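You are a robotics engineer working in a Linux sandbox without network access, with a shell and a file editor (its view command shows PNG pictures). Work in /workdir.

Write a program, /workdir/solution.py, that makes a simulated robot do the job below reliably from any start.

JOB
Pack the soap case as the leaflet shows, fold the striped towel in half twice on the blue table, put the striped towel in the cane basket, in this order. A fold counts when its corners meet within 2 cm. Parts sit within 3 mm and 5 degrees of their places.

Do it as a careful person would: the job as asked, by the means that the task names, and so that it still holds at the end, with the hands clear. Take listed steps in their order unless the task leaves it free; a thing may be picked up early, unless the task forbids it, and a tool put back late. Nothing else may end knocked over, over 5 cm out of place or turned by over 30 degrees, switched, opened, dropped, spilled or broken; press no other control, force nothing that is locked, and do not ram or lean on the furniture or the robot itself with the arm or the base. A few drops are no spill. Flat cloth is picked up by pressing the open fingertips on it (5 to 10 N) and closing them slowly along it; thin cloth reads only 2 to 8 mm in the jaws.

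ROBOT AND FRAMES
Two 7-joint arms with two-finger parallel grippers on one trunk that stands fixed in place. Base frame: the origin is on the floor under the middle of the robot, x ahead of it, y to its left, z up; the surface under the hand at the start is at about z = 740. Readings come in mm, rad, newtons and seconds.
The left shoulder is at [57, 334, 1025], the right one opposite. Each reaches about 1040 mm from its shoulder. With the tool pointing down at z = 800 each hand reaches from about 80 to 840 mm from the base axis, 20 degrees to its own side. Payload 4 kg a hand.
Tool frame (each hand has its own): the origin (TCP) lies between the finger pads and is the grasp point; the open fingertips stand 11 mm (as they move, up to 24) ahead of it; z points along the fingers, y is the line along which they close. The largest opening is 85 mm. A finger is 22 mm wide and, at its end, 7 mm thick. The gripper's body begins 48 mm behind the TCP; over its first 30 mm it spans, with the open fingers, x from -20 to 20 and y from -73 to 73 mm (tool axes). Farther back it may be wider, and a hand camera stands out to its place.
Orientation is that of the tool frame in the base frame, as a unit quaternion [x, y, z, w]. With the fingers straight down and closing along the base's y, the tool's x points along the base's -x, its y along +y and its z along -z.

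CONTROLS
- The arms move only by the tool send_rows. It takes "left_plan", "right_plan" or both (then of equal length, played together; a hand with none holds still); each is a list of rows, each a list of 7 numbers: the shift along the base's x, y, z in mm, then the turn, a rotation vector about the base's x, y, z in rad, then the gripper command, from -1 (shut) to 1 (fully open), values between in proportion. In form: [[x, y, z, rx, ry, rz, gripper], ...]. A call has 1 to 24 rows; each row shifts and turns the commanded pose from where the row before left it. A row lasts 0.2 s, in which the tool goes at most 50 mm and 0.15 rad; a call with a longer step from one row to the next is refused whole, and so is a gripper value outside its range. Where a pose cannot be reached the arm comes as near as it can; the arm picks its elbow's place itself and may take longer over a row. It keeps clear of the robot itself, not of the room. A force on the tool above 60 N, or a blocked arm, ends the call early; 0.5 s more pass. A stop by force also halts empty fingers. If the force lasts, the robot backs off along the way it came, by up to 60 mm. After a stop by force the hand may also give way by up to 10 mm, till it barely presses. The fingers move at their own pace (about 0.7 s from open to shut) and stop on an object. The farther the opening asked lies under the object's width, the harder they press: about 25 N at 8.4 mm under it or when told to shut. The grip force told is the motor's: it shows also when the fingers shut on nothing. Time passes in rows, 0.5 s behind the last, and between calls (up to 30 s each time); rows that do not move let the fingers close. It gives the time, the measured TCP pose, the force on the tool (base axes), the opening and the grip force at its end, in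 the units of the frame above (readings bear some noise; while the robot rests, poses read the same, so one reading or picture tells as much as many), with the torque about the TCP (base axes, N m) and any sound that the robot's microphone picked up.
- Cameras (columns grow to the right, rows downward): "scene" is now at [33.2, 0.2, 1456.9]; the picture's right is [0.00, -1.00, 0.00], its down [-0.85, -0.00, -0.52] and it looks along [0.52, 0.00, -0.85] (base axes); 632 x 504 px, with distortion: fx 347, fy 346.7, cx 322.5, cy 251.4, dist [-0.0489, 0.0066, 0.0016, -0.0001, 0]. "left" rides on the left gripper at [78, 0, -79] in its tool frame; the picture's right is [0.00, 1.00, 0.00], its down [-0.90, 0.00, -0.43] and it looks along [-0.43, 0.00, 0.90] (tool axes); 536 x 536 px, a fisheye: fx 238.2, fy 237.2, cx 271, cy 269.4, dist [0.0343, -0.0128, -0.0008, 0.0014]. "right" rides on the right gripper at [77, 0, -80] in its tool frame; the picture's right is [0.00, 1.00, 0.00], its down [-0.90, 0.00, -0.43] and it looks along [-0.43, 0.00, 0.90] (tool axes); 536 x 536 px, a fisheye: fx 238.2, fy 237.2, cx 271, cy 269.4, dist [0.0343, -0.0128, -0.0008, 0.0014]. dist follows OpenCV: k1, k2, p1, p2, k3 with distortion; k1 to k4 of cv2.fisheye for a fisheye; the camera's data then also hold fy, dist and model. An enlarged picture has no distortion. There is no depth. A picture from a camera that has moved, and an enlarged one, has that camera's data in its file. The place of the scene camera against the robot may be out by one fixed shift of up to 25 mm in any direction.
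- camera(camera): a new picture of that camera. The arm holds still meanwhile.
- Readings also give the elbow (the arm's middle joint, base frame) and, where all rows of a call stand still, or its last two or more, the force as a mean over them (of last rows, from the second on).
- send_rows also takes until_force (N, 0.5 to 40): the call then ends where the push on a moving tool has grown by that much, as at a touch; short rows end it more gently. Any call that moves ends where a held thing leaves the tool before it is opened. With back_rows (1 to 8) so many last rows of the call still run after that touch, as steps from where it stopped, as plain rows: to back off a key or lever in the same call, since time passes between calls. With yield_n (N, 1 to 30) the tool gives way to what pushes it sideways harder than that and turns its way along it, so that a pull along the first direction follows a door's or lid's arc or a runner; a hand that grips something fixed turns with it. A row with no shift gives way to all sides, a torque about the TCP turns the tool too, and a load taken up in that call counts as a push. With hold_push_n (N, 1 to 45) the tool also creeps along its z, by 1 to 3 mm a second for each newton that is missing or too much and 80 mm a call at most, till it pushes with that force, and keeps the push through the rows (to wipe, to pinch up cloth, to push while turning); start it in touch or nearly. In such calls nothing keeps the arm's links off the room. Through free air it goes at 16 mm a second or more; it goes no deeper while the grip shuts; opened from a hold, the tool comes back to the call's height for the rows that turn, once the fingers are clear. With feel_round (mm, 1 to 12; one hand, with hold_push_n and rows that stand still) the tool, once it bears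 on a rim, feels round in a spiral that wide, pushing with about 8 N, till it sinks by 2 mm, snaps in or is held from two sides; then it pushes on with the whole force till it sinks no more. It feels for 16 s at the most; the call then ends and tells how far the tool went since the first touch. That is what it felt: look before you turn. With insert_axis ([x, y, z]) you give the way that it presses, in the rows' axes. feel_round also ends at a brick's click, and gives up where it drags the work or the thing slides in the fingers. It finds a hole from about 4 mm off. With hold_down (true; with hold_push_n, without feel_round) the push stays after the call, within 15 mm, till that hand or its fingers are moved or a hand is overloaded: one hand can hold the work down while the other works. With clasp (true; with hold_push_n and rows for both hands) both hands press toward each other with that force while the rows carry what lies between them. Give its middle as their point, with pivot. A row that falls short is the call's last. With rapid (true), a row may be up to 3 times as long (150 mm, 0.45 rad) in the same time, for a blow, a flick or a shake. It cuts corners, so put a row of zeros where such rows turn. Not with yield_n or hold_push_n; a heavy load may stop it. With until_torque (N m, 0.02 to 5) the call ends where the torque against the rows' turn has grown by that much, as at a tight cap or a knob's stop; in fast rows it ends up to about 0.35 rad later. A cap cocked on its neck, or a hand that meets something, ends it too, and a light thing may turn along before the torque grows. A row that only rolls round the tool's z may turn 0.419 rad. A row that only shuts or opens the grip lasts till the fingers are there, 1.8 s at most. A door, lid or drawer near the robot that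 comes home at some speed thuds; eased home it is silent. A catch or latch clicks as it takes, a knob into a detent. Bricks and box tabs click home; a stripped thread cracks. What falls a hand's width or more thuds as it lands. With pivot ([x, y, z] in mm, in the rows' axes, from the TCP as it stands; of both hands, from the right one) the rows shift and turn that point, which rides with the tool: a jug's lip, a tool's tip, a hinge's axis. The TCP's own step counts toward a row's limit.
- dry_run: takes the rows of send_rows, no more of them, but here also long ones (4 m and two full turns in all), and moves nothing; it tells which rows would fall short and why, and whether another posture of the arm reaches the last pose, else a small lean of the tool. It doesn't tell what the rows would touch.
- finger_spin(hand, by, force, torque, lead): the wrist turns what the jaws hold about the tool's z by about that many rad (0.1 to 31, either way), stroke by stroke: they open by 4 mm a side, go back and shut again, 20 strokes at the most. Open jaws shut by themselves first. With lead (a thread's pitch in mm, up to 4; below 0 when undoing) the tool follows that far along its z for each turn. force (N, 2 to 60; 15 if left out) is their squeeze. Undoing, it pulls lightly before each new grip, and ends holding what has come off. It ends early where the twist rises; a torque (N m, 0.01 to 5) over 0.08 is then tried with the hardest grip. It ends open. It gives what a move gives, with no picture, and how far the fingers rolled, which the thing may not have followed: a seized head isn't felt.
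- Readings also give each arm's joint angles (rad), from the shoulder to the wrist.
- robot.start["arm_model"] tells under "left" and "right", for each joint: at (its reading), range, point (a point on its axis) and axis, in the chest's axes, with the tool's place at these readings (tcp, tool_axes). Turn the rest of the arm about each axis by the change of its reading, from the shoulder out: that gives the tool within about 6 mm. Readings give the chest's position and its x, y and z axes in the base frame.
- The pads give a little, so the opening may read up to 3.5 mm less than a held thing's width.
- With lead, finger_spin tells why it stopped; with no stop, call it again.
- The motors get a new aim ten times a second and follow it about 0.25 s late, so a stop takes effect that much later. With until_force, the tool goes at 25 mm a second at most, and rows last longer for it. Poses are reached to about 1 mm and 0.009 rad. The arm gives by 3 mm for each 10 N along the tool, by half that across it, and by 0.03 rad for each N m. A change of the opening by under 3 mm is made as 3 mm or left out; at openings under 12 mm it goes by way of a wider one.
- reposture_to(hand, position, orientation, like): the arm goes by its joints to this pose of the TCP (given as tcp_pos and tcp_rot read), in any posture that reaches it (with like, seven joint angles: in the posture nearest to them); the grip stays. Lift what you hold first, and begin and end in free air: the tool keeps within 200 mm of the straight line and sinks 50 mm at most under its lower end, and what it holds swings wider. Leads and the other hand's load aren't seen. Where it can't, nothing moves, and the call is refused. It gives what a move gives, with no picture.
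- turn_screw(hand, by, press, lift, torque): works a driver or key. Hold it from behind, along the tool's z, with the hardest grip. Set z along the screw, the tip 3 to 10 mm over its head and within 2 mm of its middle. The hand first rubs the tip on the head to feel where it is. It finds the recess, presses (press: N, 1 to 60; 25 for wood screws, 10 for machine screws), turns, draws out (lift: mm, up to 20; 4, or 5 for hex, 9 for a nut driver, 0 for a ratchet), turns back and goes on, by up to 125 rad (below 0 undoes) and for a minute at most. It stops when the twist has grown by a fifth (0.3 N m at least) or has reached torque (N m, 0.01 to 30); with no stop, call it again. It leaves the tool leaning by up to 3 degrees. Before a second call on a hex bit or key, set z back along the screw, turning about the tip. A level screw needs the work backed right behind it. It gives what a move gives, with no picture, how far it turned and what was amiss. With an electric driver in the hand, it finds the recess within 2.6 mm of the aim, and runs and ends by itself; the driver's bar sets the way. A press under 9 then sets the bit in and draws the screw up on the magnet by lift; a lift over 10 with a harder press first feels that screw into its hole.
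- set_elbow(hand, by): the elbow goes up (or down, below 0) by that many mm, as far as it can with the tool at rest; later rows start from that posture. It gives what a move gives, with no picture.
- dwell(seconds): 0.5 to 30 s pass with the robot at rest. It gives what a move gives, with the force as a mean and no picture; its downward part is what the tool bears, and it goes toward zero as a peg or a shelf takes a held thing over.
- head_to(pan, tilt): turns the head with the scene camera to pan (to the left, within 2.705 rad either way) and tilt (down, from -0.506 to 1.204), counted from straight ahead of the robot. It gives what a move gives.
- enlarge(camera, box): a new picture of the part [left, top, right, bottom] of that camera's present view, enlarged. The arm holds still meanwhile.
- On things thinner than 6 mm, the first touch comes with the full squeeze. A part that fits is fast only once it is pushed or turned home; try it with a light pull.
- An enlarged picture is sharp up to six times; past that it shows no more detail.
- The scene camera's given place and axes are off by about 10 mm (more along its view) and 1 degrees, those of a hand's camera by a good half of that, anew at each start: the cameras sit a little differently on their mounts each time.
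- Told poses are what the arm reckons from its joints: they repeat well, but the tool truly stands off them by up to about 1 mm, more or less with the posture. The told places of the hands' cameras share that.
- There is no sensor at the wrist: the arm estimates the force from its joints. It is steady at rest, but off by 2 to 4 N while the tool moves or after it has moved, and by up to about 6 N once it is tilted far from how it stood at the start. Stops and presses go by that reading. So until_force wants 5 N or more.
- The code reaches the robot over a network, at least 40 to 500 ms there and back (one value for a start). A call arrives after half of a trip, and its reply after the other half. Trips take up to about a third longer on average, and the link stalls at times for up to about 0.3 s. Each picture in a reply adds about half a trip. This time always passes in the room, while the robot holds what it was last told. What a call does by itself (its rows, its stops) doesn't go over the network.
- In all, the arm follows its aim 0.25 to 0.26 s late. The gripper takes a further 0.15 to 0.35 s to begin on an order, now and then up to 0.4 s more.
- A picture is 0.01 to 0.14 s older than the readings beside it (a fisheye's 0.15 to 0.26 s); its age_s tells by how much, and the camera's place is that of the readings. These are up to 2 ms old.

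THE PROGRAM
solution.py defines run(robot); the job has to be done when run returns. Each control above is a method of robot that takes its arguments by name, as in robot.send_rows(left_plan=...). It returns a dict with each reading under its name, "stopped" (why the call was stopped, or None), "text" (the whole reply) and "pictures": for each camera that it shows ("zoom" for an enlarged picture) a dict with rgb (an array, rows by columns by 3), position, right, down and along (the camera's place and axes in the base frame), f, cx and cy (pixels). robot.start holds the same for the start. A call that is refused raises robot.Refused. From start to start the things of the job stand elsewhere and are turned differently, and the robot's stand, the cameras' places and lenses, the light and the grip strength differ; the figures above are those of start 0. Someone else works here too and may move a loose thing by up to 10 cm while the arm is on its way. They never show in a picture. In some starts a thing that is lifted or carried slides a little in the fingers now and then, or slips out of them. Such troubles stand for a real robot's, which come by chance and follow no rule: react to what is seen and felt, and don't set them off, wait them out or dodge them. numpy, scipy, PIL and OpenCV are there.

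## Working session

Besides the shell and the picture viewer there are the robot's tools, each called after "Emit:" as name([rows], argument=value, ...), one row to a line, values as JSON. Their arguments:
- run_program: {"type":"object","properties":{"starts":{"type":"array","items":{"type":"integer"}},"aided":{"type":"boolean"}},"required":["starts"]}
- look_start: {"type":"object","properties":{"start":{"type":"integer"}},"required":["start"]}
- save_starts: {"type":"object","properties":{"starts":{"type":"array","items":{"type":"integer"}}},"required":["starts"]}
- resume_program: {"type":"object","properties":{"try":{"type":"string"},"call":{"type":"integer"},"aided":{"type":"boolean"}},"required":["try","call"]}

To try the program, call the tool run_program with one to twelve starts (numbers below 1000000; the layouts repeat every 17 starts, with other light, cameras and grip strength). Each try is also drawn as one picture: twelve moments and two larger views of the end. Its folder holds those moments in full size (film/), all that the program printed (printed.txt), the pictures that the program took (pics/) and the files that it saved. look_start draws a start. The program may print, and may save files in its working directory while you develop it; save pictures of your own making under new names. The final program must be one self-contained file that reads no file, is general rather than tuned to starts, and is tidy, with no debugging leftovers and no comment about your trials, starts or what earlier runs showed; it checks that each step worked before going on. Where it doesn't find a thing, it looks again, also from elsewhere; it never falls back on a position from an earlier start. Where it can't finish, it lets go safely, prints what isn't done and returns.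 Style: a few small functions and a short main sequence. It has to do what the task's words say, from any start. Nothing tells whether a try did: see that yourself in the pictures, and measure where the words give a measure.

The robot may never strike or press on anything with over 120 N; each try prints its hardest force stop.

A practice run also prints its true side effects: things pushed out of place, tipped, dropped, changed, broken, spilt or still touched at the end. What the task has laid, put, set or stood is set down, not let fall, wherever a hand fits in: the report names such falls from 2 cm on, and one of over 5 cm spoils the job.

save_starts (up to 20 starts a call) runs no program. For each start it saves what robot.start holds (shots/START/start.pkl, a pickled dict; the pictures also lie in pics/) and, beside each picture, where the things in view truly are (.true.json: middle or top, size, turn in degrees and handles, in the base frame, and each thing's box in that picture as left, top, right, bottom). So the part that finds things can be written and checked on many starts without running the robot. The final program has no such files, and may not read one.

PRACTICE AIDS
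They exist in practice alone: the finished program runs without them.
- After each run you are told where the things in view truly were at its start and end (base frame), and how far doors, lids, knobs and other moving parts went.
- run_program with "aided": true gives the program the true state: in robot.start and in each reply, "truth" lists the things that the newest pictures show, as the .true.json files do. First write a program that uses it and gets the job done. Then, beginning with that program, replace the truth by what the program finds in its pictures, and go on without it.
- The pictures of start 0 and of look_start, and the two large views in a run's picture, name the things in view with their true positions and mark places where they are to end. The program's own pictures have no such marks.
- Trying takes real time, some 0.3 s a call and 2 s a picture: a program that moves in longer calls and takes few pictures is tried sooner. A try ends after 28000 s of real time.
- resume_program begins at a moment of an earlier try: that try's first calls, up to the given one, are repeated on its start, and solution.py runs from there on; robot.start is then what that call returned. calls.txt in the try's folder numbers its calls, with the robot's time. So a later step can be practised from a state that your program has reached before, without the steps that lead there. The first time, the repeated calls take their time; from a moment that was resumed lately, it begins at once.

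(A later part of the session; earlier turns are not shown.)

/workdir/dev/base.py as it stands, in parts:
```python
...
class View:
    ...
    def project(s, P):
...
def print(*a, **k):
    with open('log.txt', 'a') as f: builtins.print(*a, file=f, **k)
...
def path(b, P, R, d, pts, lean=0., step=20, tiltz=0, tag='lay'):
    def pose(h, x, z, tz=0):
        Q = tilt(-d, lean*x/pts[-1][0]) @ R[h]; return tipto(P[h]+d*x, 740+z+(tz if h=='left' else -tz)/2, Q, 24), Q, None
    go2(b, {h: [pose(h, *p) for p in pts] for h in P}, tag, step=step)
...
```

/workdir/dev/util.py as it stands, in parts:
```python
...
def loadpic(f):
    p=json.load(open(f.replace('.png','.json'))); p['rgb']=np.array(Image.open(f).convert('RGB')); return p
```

```bash
cd /workdir; cat dev/base.py; cat dev/e3.py
```

```text
import numpy as np, cv2
from scipy.spatial.transform import Rotation as Rot

DOWN = np.diag([-1.0, 1.0, -1.0])
def down(yaw): return Rot.from_euler('z', yaw).as_matrix() @ DOWN

class Bot:
    def __init__(s, robot):
        s.r = robot; s.last = robot.start
        s.grip = {h: robot.start[h+'_opening']/42.5-1 if robot.start[h+'_opening']<84 else 1.0 for h in ('left','right')}
    def pos(s, h): return np.array(s.last[h+'_tcp_pos'], float)
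    def rot(s, h): return Rot.from_quat(s.last[h+'_tcp_rot']).as_matrix()
    def send(s, **kw):
        s.last = s.r.send_rows(**kw); return s.last
    def move(s, h, p=None, R=None, grip=None, step=45, settle=1, **kw):
        d = np.zeros(3) if p is None else np.array(p, float)-s.pos(h)
        w = np.zeros(3) if R is None else Rot.from_matrix(R @ s.rot(h).T).as_rotvec()
        if grip is not None: s.grip[h] = grip
        n = int(max(1, np.ceil(np.linalg.norm(d)/step), np.ceil(np.linalg.norm(w)/0.14)))
        rows = [[*(d/n), *(w/n), s.grip[h]]]*n + [[0]*6+[s.grip[h]]]*settle
        rows = [[float(x) for x in r] for r in rows]
        for i in range(0, len(rows), 24):
            r = s.send(**{h+'_plan': rows[i:i+24]}, **kw)
            if r['stopped']: break
        return r

class View:
    def __init__(s, p):
        s.rgb = p.get('rgb'); s.C = np.array(p['position'], float)
        M = np.array([p['right'], p['down'], p['along']], float).T
        U, _, Vt = np.linalg.svd(M); s.R = U @ Vt
        s.f = np.array([p['f'], p.get('fy', p['f'])]); s.c = np.array([p['cx'], p['cy']])
        s.model = p.get('model'); s.dist = np.array(p.get('dist', [0]*5), float)
    def project(s, P):
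        q = (np.asarray(P, float)-s.C) @ s.R
        if s.model == 'fisheye':
            r = np.hypot(q[..., 0], q[..., 1]); t = np.arctan2(r, q[..., 2]); k = s.dist
            td = t*(1+k[0]*t**2+k[1]*t**4+k[2]*t**6+k[3]*t**8)
            return q[..., :2]*(td/np.maximum(r, 1e-9))[..., None]*s.f+s.c
        x, y = q[..., 0]/q[..., 2], q[..., 1]/q[..., 2]
        if s.model:
            k1, k2, p1, p2, k3 = s.dist; r2 = x*x+y*y; g = 1+k1*r2+k2*r2**2+k3*r2**3
            x, y = x*g+2*p1*x*y+p2*(r2+2*x*x), y*g+p1*(r2+2*y*y)+2*p2*x*y
        return np.stack([x, y], -1)*s.f+s.c
    def ray(s, uv):
        n = (np.asarray(uv, float)-s.c)/s.f
        if s.model == 'fisheye':
            td = np.maximum(np.hypot(n[..., 0], n[..., 1]), 1e-9); t = td.copy(); k = s.dist
            for _ in range(8): t = td/(1+k[0]*t**2+k[1]*t**4+k[2]*t**6+k[3]*t**8)
            d = np.concatenate([n*(np.sin(t)/td)[..., None], np.cos(t)[..., None]], -1)
        else:
            if s.model: n = cv2.undistortPoints(n.reshape(-1, 1, 2), np.eye(3), s.dist).reshape(n.shape)
            d = np.concatenate([n, np.ones(n.shape[:-1]+(1,))], -1)
        return d @ s.R.T
    def on_plane(s, uv, z):
        d = s.ray(uv); return s.C+d*((z-s.C[2])/d[..., 2])[..., None]

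def zoom(robot, v, cam, P, half):
    u = v.project(P)
    return robot.enlarge(camera=cam, box=[int(round(x)) for x in (u[0]-half, u[1]-half, u[0]+half, u[1]+half)])

def truth(b, name, cam='scene'):
    r = b.r.camera(camera=cam)
    return next((t for t in r['truth'] if t['name'] == name), None)
def op(mm): return float(np.clip(mm/42.5-1, -1, 1))
def go(b, tg, step=45, settle=1, rstep=0.14, **kw):
    """tg: hand -> list of (p,R,grip) waypoints"""
    cur = {h: (b.pos(h), b.rot(h)) for h in tg}; plans = {h: [] for h in tg}
    for k in range(len(next(iter(tg.values())))):
        dw = {}
        for h in tg:
            p, R, g = tg[h][k]; p = cur[h][0] if p is None else np.array(p, float); R = cur[h][1] if R is None else R
            dw[h] = (p-cur[h][0], Rot.from_matrix(R @ cur[h][1].T).as_rotvec()); cur[h] = (p, R)
            if g is not None: b.grip[h] = g
        n = int(max(max(1, np.ceil(np.linalg.norm(d)/step), np.ceil(np.linalg.norm(w)/rstep)) for d, w in dw.values()))
        for h, (d, w) in dw.items(): plans[h] += [[*(d/n).tolist(), *(w/n).tolist(), b.grip[h]]]*n
    for h in tg: plans[h] += [[0]*6+[b.grip[h]]]*settle
    for i in range(0, len(plans[h]), 24):
        r = b.send(**{h+'_plan': p[i:i+24] for h, p in plans.items()}, **kw)
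        if r['stopped']: print('STOP', r['stopped'][:90]); break
    return r
def show(b, tag, hs=('left', 'right')):
    r = b.last
    print(tag, r['time'], (r['stopped'] or '')[:60], *[f"| {h[0]} z{r[h+'_tcp_pos'][2]} o{r[h+'_opening']} g{r[h+'_grip_force']}" for h in hs])
def start_no():
    import os, re
    return os.getcwd()
def corners(b):
    t = truth(b, 'striped towel'); c = np.array(t['own_corners'])
    print('   corners', c.astype(int).tolist(), 'top', t['top_z'], 'open', t['lies_open']); return c
H=('left','right'); Z=np.array([0,0,1.])
at=lambda p,z:np.array([p[0],p[1],z])
import builtins, os
def print(*a, **k):
    with open('log.txt', 'a') as f: builtins.print(*a, file=f, **k)
START = int(os.getcwd().split('start')[-1].split('_')[0]) if 'start' in os.getcwd() else 0
LIKE = [-0.36, 0.37, -0.6, 1.62, 0.22, 1.21, 1.29]
SG = {'left': 1, 'right': -1}
def home(b):
    for h in H:
        b.last = b.r.reposture_to(hand=h, position=[480, 300*SG[h], 1000], orientation=Rot.from_matrix(down(SG[h]*np.pi/2)).as_quat().tolist(), like=LIKE)

def unit(v): v=np.array([v[0],v[1],0.]); return v/np.linalg.norm(v)
def ang(v): return np.arctan2(v[1],v[0])
def tilt(d, a):
    """fingers lean to point along horizontal d"""
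    return Rot.from_rotvec(np.cross(d, Z)*a).as_matrix()
def pinch(b, P, R, o, F=7, n=10):
    hs = list(P)
    tip = lambda h, z: at(P[h], z)-R[h][:, 2]*22
    go(b, {h: [(tip(h, 840), R[h], op(o)), (tip(h, 752), None, None)] for h in hs})
    b.send(**{h+'_plan': [[0]*6+[op(o)]]*8 for h in hs}, hold_push_n=F); show(b, 'touch', hs)
    b.send(**{h+'_plan': [[0]*6+[op(x)] for x in list(np.linspace(o, 0, n))+[0, 0]] for h in hs}, hold_push_n=F)
    for h in hs: b.grip[h] = -1
    show(b, 'pinch', hs)
def lay(b, P, R, d, L, lean=0.35, over=1.15, zend=749, rel=40, z0=740):
    hs = list(P); top = z0+L+12
    ss = np.linspace(0, 1, 9)[1:]
    def pose(h, s):
        Q = tilt(-d, lean*s) @ R[h]
        return at(P[h]+d*L*over*s, top+(zend-top)*s)-Q[:, 2]*24, Q, None
    go(b, {h: [pose(h, s) for s in ss] for h in hs}, step=25); show(b, 'laid', hs)
    corners(b); b.r.camera(camera=hs[-1])
    go(b, {h: [(None, None, op(rel))] for h in hs}, settle=3)
    go(b, {h: [(b.pos(h)+d*30+Z*15, None, None), (b.pos(h)+d*20+Z*110, R[h], None)] for h in hs}, step=25)
    c = corners(b); b.r.camera(camera=hs[-1]); return c
def hang(b, P, R, L):
    hs = list(P)
    go(b, {h: [(b.pos(h)+Z*60, None, None), (at(P[h], 740+L+12)-R[h][:, 2]*24, R[h], None)] for h in hs}, step=20, settle=3); show(b, 'lift', hs)
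    corners(b); b.r.camera(camera=hs[-1])
def spread(c): return round(max(np.linalg.norm(p-q) for p in c for q in c))
class Abort(Exception): pass
def run(robot):
    try: main(robot)
    except Abort: pass
def arrive(b, hs, want, tag):
    for h in hs:
        e = np.linalg.norm(b.pos(h)-want[h])
        if e > 12:
            print('   SHORT', tag, h, round(e), b.pos(h), b.last[h+'_joint angles']); raise Abort()
def go2(b, tg, tag='', **kw):
    r = go(b, tg, **kw)
    if r['stopped'] and 'left the tool' in r['stopped']:
        r = go(b, {h: [tg[h][-1]] for h in tg}, **kw)
    w = {h: [p for p, _, _ in tg[h] if p is not None] for h in tg}
    arrive(b, [h for h in w if w[h]], {h: w[h][-1] for h in w if w[h]}, tag)
    return r
def tipto(P, z, R, k=22): return at(P, z)-R[:, 2]*k
def cs(b, tag, pic=None):
    t = truth(b, 'striped towel'); c = np.array(t['own_corners'])
    print('  ', tag, *['%d,%d,%d' % (p[0], p[1], p[2]-741) for p in c], 'top', int(t['top_z']-741), 'open', t['lies_open'], 'spread', spread(c))
    if pic: b.r.camera(camera=pic)
    return c
def hover(b, P, R, o, z=752):
    go2(b, {h: [(tipto(P[h], 830, R[h]), R[h], op(o[h] if isinstance(o, dict) else o)), (tipto(P[h], z[h] if isinstance(z, dict) else z, R[h]), None, None)] for h in P}, 'hover')
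def press_close(b, hs, o, F=7, n=10):
    b.send(**{h+'_plan': [[0]*6+[op(o)]]*8 for h in hs}, hold_push_n=F)
    b.send(**{h+'_plan': [[0]*6+[op(x)] for x in list(np.linspace(o, 0, n))+[0, 0]] for h in hs}, hold_push_n=F)
    for h in hs: b.grip[h] = -1
    show(b, 'pinch', hs)
def lift(b, P, R, L, shift=np.zeros(3), z0=740):
    go2(b, {h: [(b.pos(h)+Z*30, None, None)] for h in P}, 'lift0', step=15, settle=0)
    go2(b, {h: [(tipto(P[h], z0+L+5, R[h], 24), R[h], None)] for h in P}, 'lift', step=20, settle=2)
    if np.linalg.norm(shift) > 0:
        go2(b, {h: [(tipto(P[h]+shift, z0+L+5, R[h], 24), R[h], None)] for h in P}, 'shift', step=20, settle=3)
    show(b, 'hang', list(P)); return {h: P[h]+shift for h in P}
def lay2(b, P, R, d, L, lean=0.35, over=1.15, zend=749, rel=40, z0=740):
    hs = list(P); top = z0+L+5
    def pose(h, s):
        Q = tilt(-d, lean*s) @ R[h]
        return tipto(P[h]+d*L*over*s, top+(zend-top)*s, Q, 24), Q, None
    go2(b, {h: [pose(h, s) for s in np.linspace(0, 1, 9)[1:]] for h in hs}, 'lay', step=25)
    cs(b, 'laid')
    go(b, {h: [(None, None, op(rel))] for h in hs}, settle=3)
    go2(b, {h: [(b.pos(h)+d*30+Z*15, None, None), (b.pos(h)+d*10+Z*130, R[h], None)] for h in hs}, 'up', step=25)
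def rz(a): return Rot.from_euler('z', a).as_matrix()
def liftrot(b, P, R, L, a, C2):
    C = np.mean([P[h] for h in P], 0); C = at(C, 0); C2 = at(C2, 0)
    go2(b, {h: [(b.pos(h)+Z*30, None, None)] for h in P}, 'lift0', step=15, settle=0)
    def pose(h, s, z):
        Q = rz(a*s) @ R[h]; return tipto(C+(C2-C)*s+rz(a*s) @ (at(P[h], 0)-C), z, Q, 24), Q, None
    go2(b, {h: [pose(h, s, 740+(L+5)*z) for s, z in [(0, .5), (.25, .7), (.5, .85), (.75, .95), (1, 1)]] for h in P}, 'liftrot', step=20, rstep=.08, settle=3)
    show(b, 'hang', list(P))
    return {h: C2+rz(a) @ (at(P[h], 0)-C) for h in P}, {h: rz(a) @ R[h] for h in P}
def lay3(b, P, R, d, L, lean=0.35, zend=749, z0=740, drag=25):
    """hanging length L below the fingertips; graze first"""
    hs = list(P)
    path = [(0, L+12), (25, L-2), (55, L-20)]+[(55+(L-55+30+drag)*s, (L-20)+(zend-z0-L+20)*s) for s in np.linspace(0, 1, 7)[1:]]
    def pose(h, x, z):
        Q = tilt(-d, lean*x/path[-1][0]) @ R[h]; return tipto(P[h]+d*x, z0+z, Q, 24), Q, None
    go2(b, {h: [pose(h, x, z) for x, z in path] for h in hs}, 'lay', step=20)
def leave(b, hs, R, d, rel=40):
    go(b, {h: [(None, None, op(rel))] for h in hs}, settle=3)
    go2(b, {h: [(b.pos(h)+d*30+Z*15, None, None), (b.pos(h)+d*10+Z*130, R[h], None)] for h in hs}, 'up', step=25)
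def slide_grip(b, hs, o0, o1, d, F=7, n=10, touch=True):
    """change the opening, shifting by d * half the change in closing"""
    if touch: b.send(**{h+'_plan': [[0]*6+[op(o0)]]*8 for h in hs}, hold_push_n=F)
    s = (np.array(d, float)*(o0-o1)/2/n).tolist()
    b.send(**{h+'_plan': [s+[0, 0, 0, op(x)] for x in np.linspace(o0, o1, n+1)[1:]]+[[0]*6+[op(o1)]]*2 for h in hs}, hold_push_n=F)
    for h in hs: b.grip[h] = op(o1)
    show(b, 'grip', hs)
def foldA(b, robot, xend=400):
    T = {t['name']: t for t in robot.start['truth']}; c = np.array(T['striped towel']['own_corners'])
    nl, nr, fr, fl = c
    ey = unit(nl+fl-nr-fr); ex = np.cross(ey, Z); yaw = ang(ex)
    R = {'left': down(yaw+np.pi/2), 'right': down(yaw-np.pi/2)}
    P = {'left': (fl+nl)/2-ey*28, 'right': (fr+nr)/2+ey*28}
    hover(b, P, R, 60); press_close(b, H, 60)
    P = lift(b, P, R, 120, ex*(xend+165-c[:, 0].mean())); cs(b, 'hang1')
    lay3(b, P, R, -ex, 109); leave(b, H, R, -ex); c = cs(b, 'FOLD1')
    print('   pairs', np.linalg.norm(c[0]-c[3]).round(), np.linalg.norm(c[1]-c[2]).round())
    return c, ex, ey, yaw
def pinch2(b, hs, o, F=7, d=(0, 0, 0), step=6):
    b.send(**{h+'_plan': [[0]*6+[op(o)]]*8 for h in hs}, hold_push_n=F)
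    os_ = list(np.linspace(o, 15, int(round((o-15)/step))+1))+[0]
    rows = [(np.array(d, float)*(p-max(q, 4))/2).tolist()+[0, 0, 0, op(q)] for p, q in zip(os_, os_[1:])]+[[0]*6+[-1]]*3
    b.send(**{h+'_plan': rows for h in hs}, hold_push_n=F)
    for h in hs: b.grip[h] = -1
    show(b, 'pinch', hs)
def foldA(b, robot, xend=590, inset=15, F=7, o=60, off=0):
    T = {t['name']: t for t in robot.start['truth']}; c = np.array(T['striped towel']['own_corners'])
    nl, nr, fr, fl = c
    ey = unit(nl+fl-nr-fr); ex = np.cross(ey, Z); yaw = ang(ex)
    R = {'left': down(yaw+np.pi/2), 'right': down(yaw-np.pi/2)}
    P = {'left': (fl+nl)/2-ey*(inset+6)+ex*off, 'right': (fr+nr)/2+ey*(inset-6)+ex*off}
    hover(b, P, R, o); pinch2(b, H, o, F)
    P = lift(b, P, R, 132, ex*(xend-175-c[:, 0].mean())); cs(b, 'hang1')
    lay3(b, P, R, ex, 120); leave(b, H, R, ex); c = cs(b, 'FOLD1')
    print('   pairs', (c[3]-c[0])[:2], (c[2]-c[1])[:2])
    return c, ex, ey, yaw
def liftrot2(b, P, R, L, a, C2, prof=((0, .3), (.05, .55), (.15, .8), (.3, 1), (.5, 1), (.75, 1), (1, 1))):
    C = np.mean([P[h] for h in P], 0); C = at(C, 0); C2 = at(C2, 0)
    go2(b, {h: [(b.pos(h)+Z*30, None, None)] for h in P}, 'lift0', step=15, settle=0)
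    def pose(h, s, z):
        Q = rz(a*s) @ R[h]; return tipto(C+(C2-C)*s+rz(a*s) @ (at(P[h], 0)-C), z, Q, 24), Q, None
    go2(b, {h: [pose(h, s, 740+(L+5)*z) for s, z in prof] for h in P}, 'liftrot', step=20, rstep=.1, settle=3)
    show(b, 'hang', list(P))
    return {h: C2+rz(a) @ (at(P[h], 0)-C) for h in P}, {h: rz(a) @ R[h] for h in P}
def foldB(b, robot, c, ex, ey, yaw, hx=-4, tx=128, o=50, F=7, off=-6, L=180, zend=751, drag=25, lean=.35):
    M=c.mean(0)+ey*off
    R={'left':tilt(ex,.1)@down(yaw+np.pi),'right':tilt(-ex,.1)@down(yaw-np.pi)}
    P={'left':M+ex*hx,'right':M+ex*tx}
    go(b,{'left':[(at(P['left']+ey*130,880),down(yaw+2.4),None),(None,R['left'],None)],'right':[(at(P['right']-ey*130,880),down(yaw-2.4),None),(None,R['right'],None)]})
    hover(b,P,R,o); pinch2(b,H,o,F); cs(b,'pinched','left')
    P,R=liftrot2(b,P,R,200,-np.pi/2-yaw,[430,-80]); cs(b,'hang2','left')
    ex=np.array([1.,0,0]); lay3(b,P,R,ex,L,zend=zend,drag=drag,lean=lean); leave(b,H,R,ex); c=cs(b,'FOLD2','left')
    return c
def foldB(b, robot, c, ex, ey, yaw, hx=-4, tx=128, o=50, F=7, oh=-6, ot=-6, L=180, zend=751, drag=25, lean=.2):
    M=c.mean(0)
    R={'left':tilt(ex,.1)@down(yaw+np.pi),'right':tilt(-ex,.1)@down(yaw-np.pi)}
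    P={'left':M+ex*hx+ey*oh,'right':M+ex*tx+ey*ot}
    go(b,{'left':[(at(P['left']+ey*130,880),down(yaw+2.4),None),(None,R['left'],None)],'right':[(at(P['right']-ey*130,880),down(yaw-2.4),None),(None,R['right'],None)]})
    hover(b,P,R,o); pinch2(b,H,o,F); cs(b,'pinched','left')
    P,R=liftrot2(b,P,R,200,-np.pi/2-yaw,[410,-30]); cs(b,'hang2','left')
    ex=np.array([1.,0,0]); lay3(b,P,R,ex,L,zend=zend,drag=drag,lean=lean); leave(b,H,R,ex); c=cs(b,'FOLD2','left')
    return c
def press(b, hs, rows, F):
    """rows with hold_push, continuing after spurious stops"""
    import re
    while rows:
        r = b.send(**{h+'_plan': rows[:24] for h in hs}, hold_push_n=F); n = 24
        if r['stopped']:
            m = re.search(r'row (\d+)', r['stopped']); n = int(m.group(1)) if m else 24
            if 'left the tool' not in r['stopped']: print('STOP', r['stopped'][:80]); return
        rows = rows[n:]
def pinch2(b, hs, o, F=7, d=(0, 0, 0), step=6):
    press(b, hs, [[0]*6+[op(o)]]*8, F)
    os_ = list(np.linspace(o, 15, int(round((o-15)/step))+1))+[0]
    rows = [(np.array(d, float)*(p-max(q, 4))/2).tolist()+[0, 0, 0, op(q)] for p, q in zip(os_, os_[1:])]+[[0]*6+[-1]]*3
    press(b, hs, rows, F)
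    for h in hs: b.grip[h] = -1
    show(b, 'pinch', hs)
def jog(b, h, E, d, push, yaw, o=70, F=6):
    """outer finger's face starts at E and moves by push along d; the inner one stays"""
    R = {h: down(yaw)}; A = at(E, 0)+d*o/2
    hover(b, {h: A}, R, o, z=748)
    press(b, [h], [[0]*6+[op(o)]]*6, F); n = int(np.ceil(push/5))
    press(b, [h], [(d*push/n/2).tolist()+[0, 0, 0, op(x)] for x in np.linspace(o, o-push, n+1)[1:]]+[[0]*6+[op(o-push)]]*3, F)
    b.grip[h] = op(o-push); cs(b, 'pushed', h)
    go(b, {h: [(b.pos(h)+Z*8-d*4, None, op(o-push+8)), (b.pos(h)+Z*90, None, None)]}, step=15); return cs(b, 'free', h)
def foldA(b, robot, xend=590, inset=10, F=7, o=50, off=0, yend=None):
    T = {t['name']: t for t in robot.start['truth']}; c = np.array(T['striped towel']['own_corners'])
    nl, nr, fr, fl = c
    ey = unit(nl+fl-nr-fr); ex = np.cross(ey, Z); yaw = ang(ex)
    R = {'left': down(yaw+np.pi/2), 'right': down(yaw-np.pi/2)}
    P = {'left': (fl+nl)/2-ey*(inset+6)+ex*off, 'right': (fr+nr)/2+ey*(inset-6)+ex*off}
    hover(b, P, R, o); pinch2(b, H, o, F)
    P = lift(b, P, R, 132, ex*(xend-175-c[:, 0].mean())+ey*(0 if yend is None else yend-c[:, 1].mean()))
    lay3(b, P, R, ex, 120); leave(b, H, R, ex); c = cs(b, 'FOLD1')
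    return c, ex, ey, yaw
def drag(b, h, A, d, yaw, o=50, F=3):
    R = {h: down(yaw)}; hover(b, {h: at(A, 0)}, R, o, z=756)
    press(b, [h], [[0]*6+[op(o)]]*8, F); n = int(np.ceil(np.linalg.norm(d)/4)); z=b.pos(h)[2]
    press(b, [h], [(np.array(d)/n).tolist()+[0, 0, 0, op(o)]]*n+[[0]*6+[op(o)]]*2, F); cs(b, f'dragged z{z} {b.pos(h)[2]}')
    go(b, {h: [(b.pos(h)+Z*70, None, None)]}, step=15); return cs(b, 'free', h)
def run(robot):
    try: main(robot)
    except Abort: pass
    robot.head_to(pan=2.6, tilt=-.4)
def rel(b, tag, d=np.array([1.,0,0])):
    t = truth(b, 'striped towel'); c = np.array(t['own_corners']); m = c.mean(0); e = np.cross(Z, d)
    print('  ', tag, ' '.join('%s(%d,%d,%d)' % (n, round((p-m)@d), round((p-m)@e), p[2]-741) for n, p in zip(('NL','NR','FR','FL'), c)), 'at %d,%d'%tuple(m[:2]), 'top', int(t['top_z']-741), 'S', spread(c)); return c
def path(b, P, R, d, pts, lean=0., step=20, tiltz=0, tag='lay'):
    def pose(h, x, z, tz=0):
        Q = tilt(-d, lean*x/pts[-1][0]) @ R[h]; return tipto(P[h]+d*x, 740+z+(tz if h=='left' else -tz)/2, Q, 24), Q, None
    go2(b, {h: [pose(h, *p) for p in pts] for h in P}, tag, step=step)
def hangB(b, robot, c, ex, ey, yaw, hx=-12, tx=128, o=50, F=7, oh=-6, ot=-6):
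    M=c.mean(0)
    R={'left':tilt(ex,.1)@down(yaw+np.pi),'right':tilt(-ex,.1)@down(yaw-np.pi)}
    P={'left':M+ex*hx+ey*oh,'right':M+ex*tx+ey*ot}
    go(b,{'left':[(at(P['left']+ey*130,880),down(yaw+2.4),None),(None,R['left'],None)],'right':[(at(P['right']-ey*130,880),down(yaw-2.4),None),(None,R['right'],None)]})
    hover(b,P,R,o); pinch2(b,H,o,F); cs(b,'pinched','left')
    P,R=liftrot2(b,P,R,200,-np.pi/2-yaw,[420,-30]); rel(b,'hang2'); robot.camera(camera='left')
    return P,R
def transfer(b, robot, E, o=56, out=6, F=8, sl=1, lean=.2):
    X=np.array([1.,0,0]); h='right'; R={h:down(-np.pi/2)}
    hover(b,{h:at(E,0)-X*(o/2-out)},R,o); pinch2(b,[h],o,F,-X*sl); rel(b,'grasp'); robot.camera(camera=h)
    P={h:b.pos(h)}
    path(b,P,R,-X,[(0,20),(15,60),(60,130),(110,200),(120,240)]); show(b,'hang3',[h]); rel(b,'hang3'); robot.camera(camera='left')
    t=truth(b,'hamam basket') or next(t for t in robot.start['truth'] if t['name']=='hamam basket')
    C=at(t['top'],0); a=np.radians(t['yaw']+90); d=rz(a)@X; R={h:rz(a)@R[h]}
    go2(b,{h:[(tipto(C-d*175,1000,R[h],24),R[h],None)]},'over',step=25,settle=3)
    path(b,{h:C},R,d,[(-175,150),(50,80),(105,16)],lean); rel(b,'inbasket',d); robot.camera(camera=h)
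    go(b,{h:[(None,None,op(36))]},settle=3); go(b,{h:[(b.pos(h)+d*10+Z*50,None,None),(b.pos(h)-d*60+Z*150,R[h],None)]},step=20)
    rel(b,'END',d); robot.camera(camera=h)
def firm(b, hs):
    for k in range(3):
        if all(b.last[h+'_grip_force'] > 14 for h in hs): break
        b.send(**{h+'_plan': [[0, 0, 1, 0, 0, 0, -1]]+[[0]*6+[-1]]*4 for h in hs}); show(b, 'firm', hs)
def hangB(b, robot, c, ex, ey, yaw, gap=1.5, lh=0., o=44, F=7, oh=0, tx=122, ot=-6, lt=.2, seq=0, ow=50):
    M=c.mean(0); Nh=(c[0]+c[1])/2+ex*3.5; Fs=(c[2]+c[3])/2+ey*2.5
    A=ex*(Nh@ex-gap-11)+ey*(Fs@ey+oh)
    R={'left':tilt(ex,lh)@down(yaw+np.pi-.06),'right':tilt(-ex,lt)@down(yaw-np.pi)}
    P={'left':A,'right':M+ex*tx+ey*ot}
    go(b,{'left':[(at(P['left']+ey*130,880),down(yaw+2.4),None),(None,R['left'],None)],'right':[(at(P['right']-ey*130,880),down(yaw-2.4),None),(None,R['right'],None)]})
    if seq==0:
        hover(b,P,R,o); pinch2(b,H,o,F)
    else:
        hover(b,P,R,{'left':o,'right':ow},{'left':752,'right':790}); pinch2(b,['left'],o,F)
        go2(b,{'right':[(tipto(P['right'],752,R['right']),None,None)]}); pinch2(b,['right'],ow,F)
    firm(b,H); robot.camera(camera='left')
    P,R=liftrot2(b,P,R,200,-np.pi/2-yaw,[420,-30]); rel(b,'hang2'); robot.camera(camera='left')
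    return P,R
def run(robot):
    try: main(robot)
    except Abort: pass
def shift(b, dl, dr=None, step=10, settle=1):
    dr = dl if dr is None else dr
    go2(b, {'left': [(b.pos('left')+dl, None, None)], 'right': [(b.pos('right')+dr, None, None)]}, 'shift', step=step, settle=settle)
def path2(b, P, R, d, pts, step=20):
    """pts: (x, z, side, lean)"""
    e = np.cross(Z, d)
    def pose(h, x, z, y, lean):
        Q = tilt(-d, lean) @ R[h]; return tipto(P[h]+d*x+e*y, 740+z, Q, 24), Q, None
    go2(b, {h: [pose(h, *p) for p in pts] for h in P}, 'lay', step=step)
def hangB(b, robot, c, ex, ey, yaw, gap=2.5, lh=-.02, o=48, F=7, oh=0, tx=122, ot=-6, lt=.2, ds=0):
    M=c.mean(0); Nh=(c[0]+c[1])/2+ex*3.5; Fs=(c[2]+c[3])/2+ey*2.5
    A=ex*(Nh@ex-gap-11)+ey*(Fs@ey+oh)
    R={'left':tilt(ex,lh)@down(yaw+np.pi-.06),'right':tilt(-ex,lt)@down(yaw-np.pi)}
    P={'left':A,'right':M+ex*tx+ey*ot}
    go(b,{'left':[(at(P['left']+ey*130,880),down(yaw+2.4),None),(None,R['left'],None)],'right':[(at(P['right']-ey*130,880),down(yaw-2.4),None),(None,R['right'],None)]})
    hover(b,P,R,o); pinch2(b,H,o,F); firm(b,H)
    P['right']=P['right']+ex*ds
    P,R=liftrot2(b,P,R,200,-np.pi/2-yaw,[420,0]); rel(b,'hang2'); robot.camera(camera='left')
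    print('   force', b.last['left_contact_force'], b.last['right_contact_force'])
    return P,R
X=np.array([1.,0,0]); Y=np.array([0,1.,0])
def fold2(b, robot, c, ex, ey, yaw, **v):
    P,R=hangB(b,robot,c,ex,ey,yaw,**{**dict(lt=.25,ds=4,tx=127,oh=-.5),**v})
    path2(b,P,R,X,[(-95,205,0,0),(-95,130,0,0),(150,100,0,.2),(205,11,0,.25)])
    go(b, {h: [(None, None, op(36))] for h in H}, settle=3)
    go2(b, {h: [(b.pos(h)+X*10+Z*20, None, None), (b.pos(h)-X*20+Z*130, R[h], None)] for h in H}, 'up', step=25)
    return rel(b,'free')
def fence(b, h, E, d, yaw, o=50, stroke=15, F=7):
    """outer finger's face stays at E; the inner finger moves by stroke along d"""
    R={h:down(yaw)}; hover(b,{h:at(E,0)-d*o/2},R,o,z=756)
    press(b,[h],[[0]*6+[op(o)]]*9,F); n=int(np.ceil(stroke/4))
    press(b,[h],[(d*stroke/n/2).tolist()+[0,0,0,op(x)] for x in np.linspace(o,o-stroke,n+1)[1:]]+[[0]*6+[op(o-stroke)]]*3,F)
    b.grip[h]=op(o-stroke); b.r.camera(camera=h)
    go(b,{h:[(b.pos(h)+Z*15,None,None),(b.pos(h)+Z*90,None,None)]},step=15); c=rel(b,'fenced'); b.r.camera(camera=h); return c
def basket(b):
    t=truth(b,'hamam basket') or next(t for t in b.r.start['truth'] if t['name']=='hamam basket')
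    return at(t['top'],0), np.radians(t['yaw']+90)
def transfer2(b, robot, c, o=50, out=5, F=8, hz=60, along=95, sl=1):
    h='right'; m=c.mean(0); E=m+X*along-Y*128; R={h:down(-np.pi)}
    hover(b,{h:at(E,0)+Y*(o/2-out)},R,o,z=762); robot.camera(camera=h); pinch2(b,[h],o,F,Y*sl); firm(b,[h]); rel(b,'grasp'); robot.camera(camera=h)
    C,a=basket(b); d=-rz(a)@Y; Q=rz(a)@R[h]; p=b.pos(h)
    go2(b,{h:[(p+Z*20-Y*10,None,None),(tipto(C-d*150,740+hz,Q,24),Q,None),(tipto(C+d*40,740+hz,Q,24),Q,None),(tipto(C+d*72,757,Q,24),Q,None)]},'drag',step=15)
    rel(b,'inbasket'); robot.camera(camera=h)
    go(b,{h:[(b.pos(h)-d*8,None,op(36))]},settle=3); go(b,{h:[(b.pos(h)+Z*50,None,None),(b.pos(h)-d*60+Z*170,None,None)]},step=20)
    rel(b,'END'); print('   open', truth(b,'striped towel')['lies_open']); robot.camera(camera=h)
def main(robot):
    b=Bot(robot); home(b); V=START//17%12
    st,F=[(12,5),(18,5),(12,10),(18,10)][V%4]; cov=[4,7,10][V//4]
    t=dict(o=[44,56][V%2], hz=[52,70,100][V//2%3], F=[7,12][V//6])
    print('V',V,st,F,cov,t)
    c,ex,ey,yaw=foldA(b,robot,590)
    c=fold2(b,robot,c,ex,ey,yaw)
    go(b,{'right':[([520,-330,930],down(-np.pi),None)],'left':[(b.pos('left'),down(2.4),None)]})
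    E=X*(c[:,0].mean()+18)+Y*(c[:,1].max()-cov)
    c=fence(b,'left',E,Y,np.pi,50,st,F)
    go(b,{'left':[([480,300,950],down(1.6),None)]})
    transfer2(b,robot,c,**t)
```

```bash
cd /workdir; cat dev/util.py dev/mont.py dev/crop.py dev/rect.py dev/kin.py; ls shots shots/0 shots/0/pics; ls runs/004_start0/pics runs/005_start0/pics; python3 -c "
import json;d=json.load(open('shots/0/pics/000_scene.true.json'))
for t in d['things']: print(t)
"; grep -h -E "FOLD2|free|inbasket|END|hang3" runs/026_start*/log.txt | head -40
```

```text
import json, numpy as np
from PIL import Image
def loadpic(f):
    p=json.load(open(f.replace('.png','.json'))); p['rgb']=np.array(Image.open(f).convert('RGB')); return p
import sys,glob
from PIL import Image, ImageDraw
def mont(fs,out,cols=3,scale=1.0):
    ims=[Image.open(f).convert('RGB') for f in fs]
    w=int(max(i.width for i in ims)*scale); h=int(max(i.height for i in ims)*scale)
    rows=(len(ims)+cols-1)//cols
    M=Image.new('RGB',(w*cols,h*rows))
    for k,(i,f) in enumerate(zip(ims,fs)):
        i=i.resize((int(i.width*scale),int(i.height*scale)),Image.LANCZOS)
        ImageDraw.Draw(i).text((3,3),'/'.join(f.split('/')[-3:]).replace('pics/',''),fill=(255,255,0))
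        M.paste(i,(w*(k%cols),h*(k//cols)))
    M.save(out)
if __name__=='__main__':
    out,cols,scale=sys.argv[1],int(sys.argv[2]),float(sys.argv[3])
    mont(sys.argv[4:],out,cols,scale)
import sys
from PIL import Image
out,cols,sc=sys.argv[1],int(sys.argv[2]),float(sys.argv[3]);box=[int(x) for x in sys.argv[4].split(',')]
ims=[Image.open(f).convert('RGB').crop(box) for f in sys.argv[5:]]
w,h=int(ims[0].width*sc),int(ims[0].height*sc);M=Image.new('RGB',(w*cols,h*((len(ims)+cols-1)//cols)))
for k,i in enumerate(ims): M.paste(i.resize((w,h),Image.LANCZOS),(w*(k%cols),h*(k//cols)))
M.save(out)
import sys; sys.path.insert(0,'/workdir/dev')
import numpy as np, cv2
from base import View
from util import loadpic
def rect(f,x0,x1,y0,y1,s=2,z=742,grid=20):
    v=View(loadpic(f)); X,Y=np.meshgrid(np.arange(x1,x0,-1/s),np.arange(y1,y0,-1/s),indexing='ij')
    uv=v.project(np.stack([X,Y,np.full_like(X,z)],-1)).astype(np.float32)
    im=cv2.remap(v.rgb,uv[...,0],uv[...,1],cv2.INTER_CUBIC)
    if grid:
        for x in range(int(np.ceil(x0/grid))*grid,int(x1),grid):
            r=int((x1-x)*s); im[r-1:r,::6]=0; cv2.putText(im,str(x),(0,r),0,.35,(0,255,0))
        for y in range(int(np.ceil(y0/grid))*grid,int(y1),grid):
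            c=int((y1-y)*s); im[::6,c-1:c]=0
            if y%(2*grid)==0: cv2.putText(im,str(y),(c,10),0,.35,(0,255,0))
    return im
if __name__=='__main__':
    out,cols,box=sys.argv[1],int(sys.argv[2]),[float(x) for x in sys.argv[3].split(',')]
    ims=[rect(f,*box) for f in sys.argv[4:]]
    while len(ims)%cols: ims.append(ims[0]*0)
    cv2.imwrite(out,np.vstack([np.hstack(ims[i:i+cols]) for i in range(0,len(ims),cols)])[...,::-1])
import numpy as np, pickle
from scipy.spatial.transform import Rotation as Rot
from scipy.optimize import least_squares
st=pickle.load(open('/workdir/shots/0/start.pkl','rb'))
def fk(h,q):
    m=st['arm_model'][h];R=np.eye(3);t=np.zeros(3);pts=[]
    for p,a,d in zip(m['point'],m['axis'],np.array(q)-m['at']):
        p=np.array(p);pts.append(R@p+t);r=Rot.from_rotvec(np.array(a)/np.linalg.norm(a)*d).as_matrix()
        t=t+R@(p-r@p);R=R@r
    return R@m['tcp']+t+[0,0,1025],R@np.array(m['tool_axes']).T,np.array(pts)+[0,0,1025]
def ik(h,p,R,q0,j3):
    def f(q):
        P,Q,_=fk(h,q);return np.r_[(P-p)/100,Rot.from_matrix(Q@R.T).as_rotvec(),0.01*(q[2]-j3)]
    s=least_squares(f,q0);return s.x,np.abs(s.fun[:6]).max()
if __name__=='__main__':
    from base import down
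    for h,s in(('left',1),('right',-1)):
        q0=np.array(st['arm_model'][h]['at']);q0[6]=1.2
        for j3 in(-.6,-.3,0,.3):
            q,e=ik(h,[480,300*s,1000],down(s*np.pi/2),q0,j3);print(h,q.round(2),round(e,4),fk(h,q)[2][3].round())
    P=fk('left',st['arm_model']['left']['at'])
    print(np.linalg.norm(P[2][3]-P[2][1]),np.linalg.norm(P[2][5]-P[2][3]),np.linalg.norm(P[0]-P[2][5]))
shots:
0
1
10
11
12
13
14
15
16
2
3
4
5
6
7
8
9

shots/0:
pics
start.pkl

shots/0/pics:
000_left.json
000_left.png
000_left.true.json
000_right.json
000_right.png
000_right.true.json
000_scene.json
000_scene.png
000_scene.true.json
runs/004_start0/pics:
000_left.json
000_left.png
000_right.json
000_right.png
000_scene.json
000_scene.png
002_left.json
002_left.png
003_zoom.json
003_zoom.png
006_left.json
006_left.png
007_zoom.json
007_zoom.png
009_left.json
009_left.png
010_zoom.json
010_zoom.png
013_left.json
013_left.png
014_zoom.json
014_zoom.png
016_left.json
016_left.png
017_zoom.json
017_zoom.png
020_left.json
020_left.png
021_zoom.json
021_zoom.png
023_left.json
023_left.png
024_zoom.json
024_zoom.png

runs/005_start0/pics:
000_left.json
000_left.png
000_right.json
000_right.png
000_scene.json
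000_scene.png
002_left.json
002_left.png
003_zoom.json
003_zoom.png
004_zoom.json
004_zoom.png
005_zoom.json
005_zoom.png
006_zoom.json
006_zoom.png
007_zoom.json
007_zoom.png
008_zoom.json
008_zoom.png
009_zoom.json
009_zoom.png
011_zoom.json
011_zoom.png
013_left.json
013_left.png
014_zoom.json
014_zoom.png
015_zoom.json
015_zoom.png
016_zoom.json
016_zoom.png
017_zoom.json
017_zoom.png
018_zoom.json
018_zoom.png
020_zoom.json
020_zoom.png
021_zoom.json
021_zoom.png
022_zoom.json
022_zoom.png
026_left.json
026_left.png
027_zoom.json
027_zoom.png
028_zoom.json
028_zoom.png
029_zoom.json
029_zoom.png
031_left.json
031_left.png
032_zoom.json
032_zoom.png
033_zoom.json
033_zoom.png
034_zoom.json
034_zoom.png
037_left.json
037_left.png
038_zoom.json
038_zoom.png
039_zoom.json
039_zoom.png
040_zoom.json
040_zoom.png
{'name': 'copper soap case', 'centre': [551.0, 253.0, 756.0], 'size': [175.0, 79.0, 32.0], 'yaw': -86.0, 'tilt': 0, 'foot_top_z': [740.0, 772.0], 'box': [181, 204, 255, 238]}
{'name': 'soap strainer', 'centre': [434.0, 226.0, 761.0], 'size': [161.0, 65.0, 42.0], 'yaw': -87.0, 'tilt': 0, 'foot_top_z': [740.0, 782.0], 'box': [187, 245, 259, 276]}
{'name': 'laurel soap', 'centre': [609.0, 495.0, 757.0], 'size': [33.0, 52.0, 34.0], 'yaw': 88.0, 'tilt': 0, 'foot_top_z': [740.0, 774.0], 'box': [120, 190, 143, 212]}
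{'name': 'rose soap', 'centre': [688.0, 474.0, 757.0], 'size': [33.0, 52.0, 34.0], 'yaw': 161.0, 'tilt': 0, 'foot_top_z': [740.0, 774.0], 'box': [134, 169, 160, 189]}
{'name': 'pumice stone', 'centre': [716.0, 380.0, 757.0], 'size': [40.0, 40.0, 34.0], 'yaw': -65.0, 'tilt': 0, 'foot_top_z': [740.0, 774.0], 'box': [175, 163, 192, 180]}
{'name': 'henna pot', 'centre': [366.0, 207.0, 757.0], 'size': [30.0, 30.0, 35.0], 'yaw': 81.0, 'tilt': 0, 'foot_top_z': [740.0, 775.0], 'box': [217, 278, 234, 295]}
{'name': 'copper case lid', 'centre': [733.0, 247.0, 769.0], 'size': [175.0, 79.0, 59.0], 'yaw': -90.0, 'tilt': 0, 'foot_top_z': [740.0, 799.0], 'box': [197, 153, 265, 182]}
{'name': 'striped towel', 'centre': [547.0, -65.0, 741.0], 'corners': [[401.0, -255.0, 741.0], [678.0, -271.0, 741.0], [686.0, 130.0, 741.0], [410.0, 145.0, 748.0]], 'top_z': 748.0, 'own_corners': [[410.0, 145.0, 748.0], [401.0, -255.0, 741.0], [678.0, -271.0, 741.0], [686.0, 130.0, 741.0]], 'lies_open': 1.0, 'box': [256, 183, 429, 279]}
{'name': 'blue table', 'top': [700.0, -20.0, 740.0], 'size': [1180.0, 680.0], 'yaw': -90.0}
{'name': 'hamam basket', 'top': [604.0, -418.0, 745.0], 'size': [200.0, 270.0], 'yaw': -89.0}
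   FOLD2 NL(-9,18,0) NR(-17,26,0) FR(-22,-54,11) FL(47,10,0) at 444,-114 top 42 S 95
   FOLD2 NL(10,14,0) NR(-6,11,1) FR(-12,5,0) FL(8,-30,0) at 467,23 top 42 S 44
   FOLD2 NL(14,21,0) NR(5,11,0) FR(-14,-10,1) FL(-4,-22,0) at 464,29 top 32 S 47
hang3 90.5  | r z997.3 o3.6 g11.2
   hang3 NL(15,33,49) NR(-11,-2,73) FR(-3,-24,49) FL(-2,-6,48) at 511,0 top 263 S 60
   inbasket NL(-1,34,5) NR(13,-5,8) FR(-5,-25,7) FL(-7,-5,5) at 512,-407 top 53 S 59
   END NL(-2,34,5) NR(14,-5,9) FR(-5,-25,6) FL(-7,-5,5) at 519,-408 top 44 S 59
   FOLD2 NL(-12,6,0) NR(-16,-88,29) FR(12,62,0) FL(18,21,0) at 476,82 top 37 S 155
   FOLD2 NL(0,-16,0) NR(10,28,0) FR(-11,6,0) FL(1,-19,1) at 467,28 top 36 S 48
   FOLD2 NL(-20,85,0) NR(-12,87,1) FR(-58,-89,0) FL(89,-84,0) at 478,-48 top 36 S 201
```

View /workdir/start0/pics/000_scene.png

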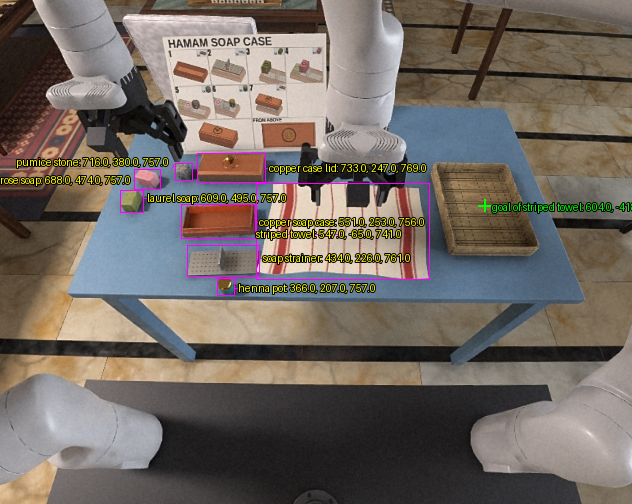

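```bash
cd /workdir; cat dev/leaf.py | head -40; ls my | head -100; python3 -c "
import json,glob
for n in range(17):
    d=json.load(open(f'shots/{n}/pics/000_scene.true.json'))
    print(n,[ (t['name'][:9],[int(x) for x in (t.get('centre') or t['top'])[:2]],int(t.get('yaw',0))) for t in d['things']])
" | sed "s/[][(),']//g; s/copper so/case/; s/copper ca/lid/; s/soap stra/str/; s/laurel so/lau/; s/rose soap/rose/; s/pumice st/pum/; s/henna pot/hen/; s/striped t/tow/; s/blue tabl/tab/; s/hamam bas/bas/"
```

```text
import sys,glob; sys.path.insert(0,'/workdir/dev')
from base import *; from util import *
fs=sorted(glob.glob('runs/005_start0/pics/*zoom.png'))[:16]
V=[View(loadpic(f)) for f in fs]
sift=cv2.SIFT_create()
def feats(vs):
    K=[];D=[]
    for v in vs:
        k,d=sift.detectAndCompute(cv2.cvtColor(v.rgb,cv2.COLOR_RGB2GRAY),None)
        K+= [(v,np.array(x.pt)) for x in k]; D.append(d)
    return K,np.vstack(D)
K1,D1=feats(V[:8]);K2,D2=feats(V[8:])
P=[]
for m in cv2.BFMatcher().match(D1,D2):
    A=np.zeros((3,3));B=np.zeros(3);Ms=[]
    for v,u in (K1[m.queryIdx],K2[m.trainIdx]):
        d=v.ray(u);d/=np.linalg.norm(d);M=np.eye(3)-np.outer(d,d);A+=M;B+=M@v.C;Ms.append((M,v.C))
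    p=np.linalg.solve(A,B);e=np.linalg.norm(Ms[0][0]@(p-Ms[0][1]))
    if e<0.7 and 850<p[0]<980: P.append(p)
P=np.array(P);print(len(P))
best=None
rng=np.random.default_rng(0)
for _ in range(3000):
    a,b,c=P[rng.choice(len(P),3,False)];n=np.cross(b-a,c-a)
    if np.linalg.norm(n)<100: continue
    n/=np.linalg.norm(n);i=abs((P-a)@n)<0.6
    if best is None or i.sum()>best.sum(): best=i
Q=P[best];c=Q.mean(0);n=np.linalg.svd(Q-c)[2][2];n*=-np.sign(n[0]);print(best.sum(),c,n)
ex=np.cross([0,0,1],n);ex/=np.linalg.norm(ex);ey=np.cross(ex,n); print(ex,ey)
S=8
xs,ys=np.meshgrid(np.arange(-165,200,1/S),np.arange(-110,90,1/S))
W=c+xs[...,None]*ex+ys[...,None]*ey
for name,vs in(('A',V[:8]),('B',V[8:])):
    out=np.zeros(W.shape,np.uint8);bw=np.zeros(W.shape[:2])
    for v in vs:
        u=v.project(W).astype(np.float32);w=np.minimum(np.minimum(u[...,0],535-u[...,0]),np.minimum(u[...,1],535-u[...,1]))
        im=cv2.remap(v.rgb,u[...,0],u[...,1],cv2.INTER_CUBIC);m=w>bw;out[m]=im[m];bw[m]=w[m]
    Image.fromarray(out).save(f'my/leaf{name}.png')
a.png
leaf.png
leaf0.png
leafA.png
leafB.png
m.png
ov0.png
ov1.png
ov2.png
p1.png
p2.png
p3.png
p5.png
p6.png
0 case 551 253 -86 str 434 226 -87 lau 609 495 88 rose 688 474 161 pum 716 380 -65 hen 366 207 81 lid 733 247 -90 tow 547 -65 0 tab 700 -20 -90 bas 604 -418 -89
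1 case 564 273 -94 str 435 306 -103 lau 773 286 14 rose 566 430 -101 pum 734 440 49 hen 675 502 -1 lid 678 273 -85 tow 596 -67 0 tab 700 -20 -90 bas 542 -417 -85 cane bask 542 -417 -85
2 case 592 217 -88 str 460 210 -83 lau 662 383 -109 rose 531 425 -54 pum 444 364 18 hen 701 440 90 lid 752 269 -87 tow 599 -119 0 tab 750 -70 -90 bas 655 -466 -81 cane bask 655 -466 -81
3 case 598 331 -93 str 463 303 115 lau 531 466 -72 rose 514 555 -40 pum 610 552 90 hen 444 484 111 lid 746 337 -100 tow 653 -6 0 tab 750 30 -90 bas 573 -345 -84 leaflet 922 396 -91
4 case 604 452 -171 str 535 155 7 lau 531 298 -133 rose 756 441 122 pum 808 344 -121 hen 732 341 23 lid 719 194 88 tow 620 -111 0 tab 750 -70 -90 bas 683 -460 -87 cane bask 683 -460 -87
5 case 550 194 87 str 416 240 -97 lau 443 425 -107 rose 628 340 -164 pum 716 350 -43 hen 512 373 172 lid 685 169 -70 tow 536 -146 0 tab 700 -120 -90 bas 624 -521 -67 cane bask 624 -521 -67
6 case 564 241 -85 str 410 264 -81 lau 720 509 87 rose 678 423 146 pum 522 394 14 hen 439 457 161 lid 727 264 -77 tow 563 -69 0 tab 700 -20 -90 bas 618 -430 -64 leaflet 920 291 -87
7 case 597 359 -86 str 480 360 -109 lau 562 544 179 rose 734 557 60 pum 446 528 8 hen 625 553 -151 lid 732 356 -109 tow 600 1 0 tab 750 30 -90 bas 680 -337 -94 leaflet 939 376 -97 cane bask 680 -337 -94
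8 case 539 154 -87 str 435 165 -97 lau 749 412 -21 rose 604 386 101 pum 540 321 -22 hen 666 335 7 lid 674 178 -83 tow 560 -150 0 tab 700 -120 -90 bas 581 -533 -73
9 case 604 203 -99 str 486 213 -100 lau 537 351 -83 rose 580 443 174 pum 673 423 94 hen 474 421 -168 lid 751 197 -70 tow 649 -118 0 tab 750 -70 -90 bas 635 -458 -76
10 case 564 225 -99 str 462 183 -91 lau 552 416 91 rose 751 453 -118 pum 632 416 -154 hen 432 358 63 lid 709 248 -86 tow 600 -112 0 tab 700 -70 -90 bas 562 -476 -104 cane bask 562 -476 -104 leaflet 913 255 -95
11 case 589 248 -75 str 430 254 -122 lau 397 443 -2 rose 580 443 -36 pum 678 500 -173 hen 515 385 -86 lid 729 295 95 tow 579 -69 0 tab 700 -20 -90 bas 614 -440 -117
12 case 561 268 -88 str 438 326 -87 lau 561 397 -87 rose 515 510 -37 pum 653 439 -3 hen 718 461 -87 lid 671 265 -89 tow 604 -62 0 tab 700 -20 -90 bas 653 -432 -103 cane bask 653 -432 -103
13 case 553 304 -85 str 430 349 -88 lau 607 453 169 rose 679 471 -117 pum 594 540 -21 hen 511 464 57 lid 670 315 -90 tow 594 -16 0 tab 700 30 -90 bas 562 -390 -71
14 case 592 254 -84 str 454 245 -87 lau 557 419 50 rose 572 507 -144 pum 659 466 87 hen 437 390 78 lid 754 284 -83 tow 599 -44 0 tab 750 -20 -90 bas 732 -415 -101 cane bask 732 -415 -101
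15 case 604 310 -89 str 493 261 -92 lau 717 522 150 rose 498 386 -113 pum 774 414 88 hen 572 513 -79 lid 748 261 -89 tow 652 -54 0 tab 750 -20 -90 bas 651 -405 -101 cane bask 651 -405 -101
16 case 591 302 -89 str 437 235 119 lau 458 397 101 rose 537 437 123 pum 455 482 86 hen 618 509 -173 lid 708 364 -80 tow 587 -70 0 tab 700 -20 -90 bas 577 -427 -91
```

```bash
cd /workdir; python3 - <<'E'
import sys; sys.path.insert(0,'dev')
from base import View; from util import *
import cv2,json
ims=[]
for n in range(17):
    v=View(loadpic(f'shots/{n}/pics/000_scene.png'))
    T={t['name']:t for t in json.load(open(f'shots/{n}/pics/000_scene.true.json'))['things']}
    y=T['blue table']['top'][1]+330; x=T['blue table']['top'][0]+200
    u=v.project(np.array([x,y,880.])).astype(int)
    im=cv2.copyMakeBorder(v.rgb,200,200,200,200,0)[u[1]+200-75:u[1]+200+85,u[0]+200-110:u[0]+200+110]
    ims.append(cv2.resize(im,None,fx=1.5,fy=1.5,interpolation=cv2.INTER_CUBIC))
ims+= [ims[0]*0]*3
Image.fromarray(np.vstack([np.hstack(ims[i:i+5]) for i in range(0,20,5)])).save('my/a.png')
E
python3 dev/mont.py my/m.png 4 0.72 runs/004_start0/pics/0{02,03,06,07,09,10,13,14,16,17,20,21}_*.png
```

```text
(no output)
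```

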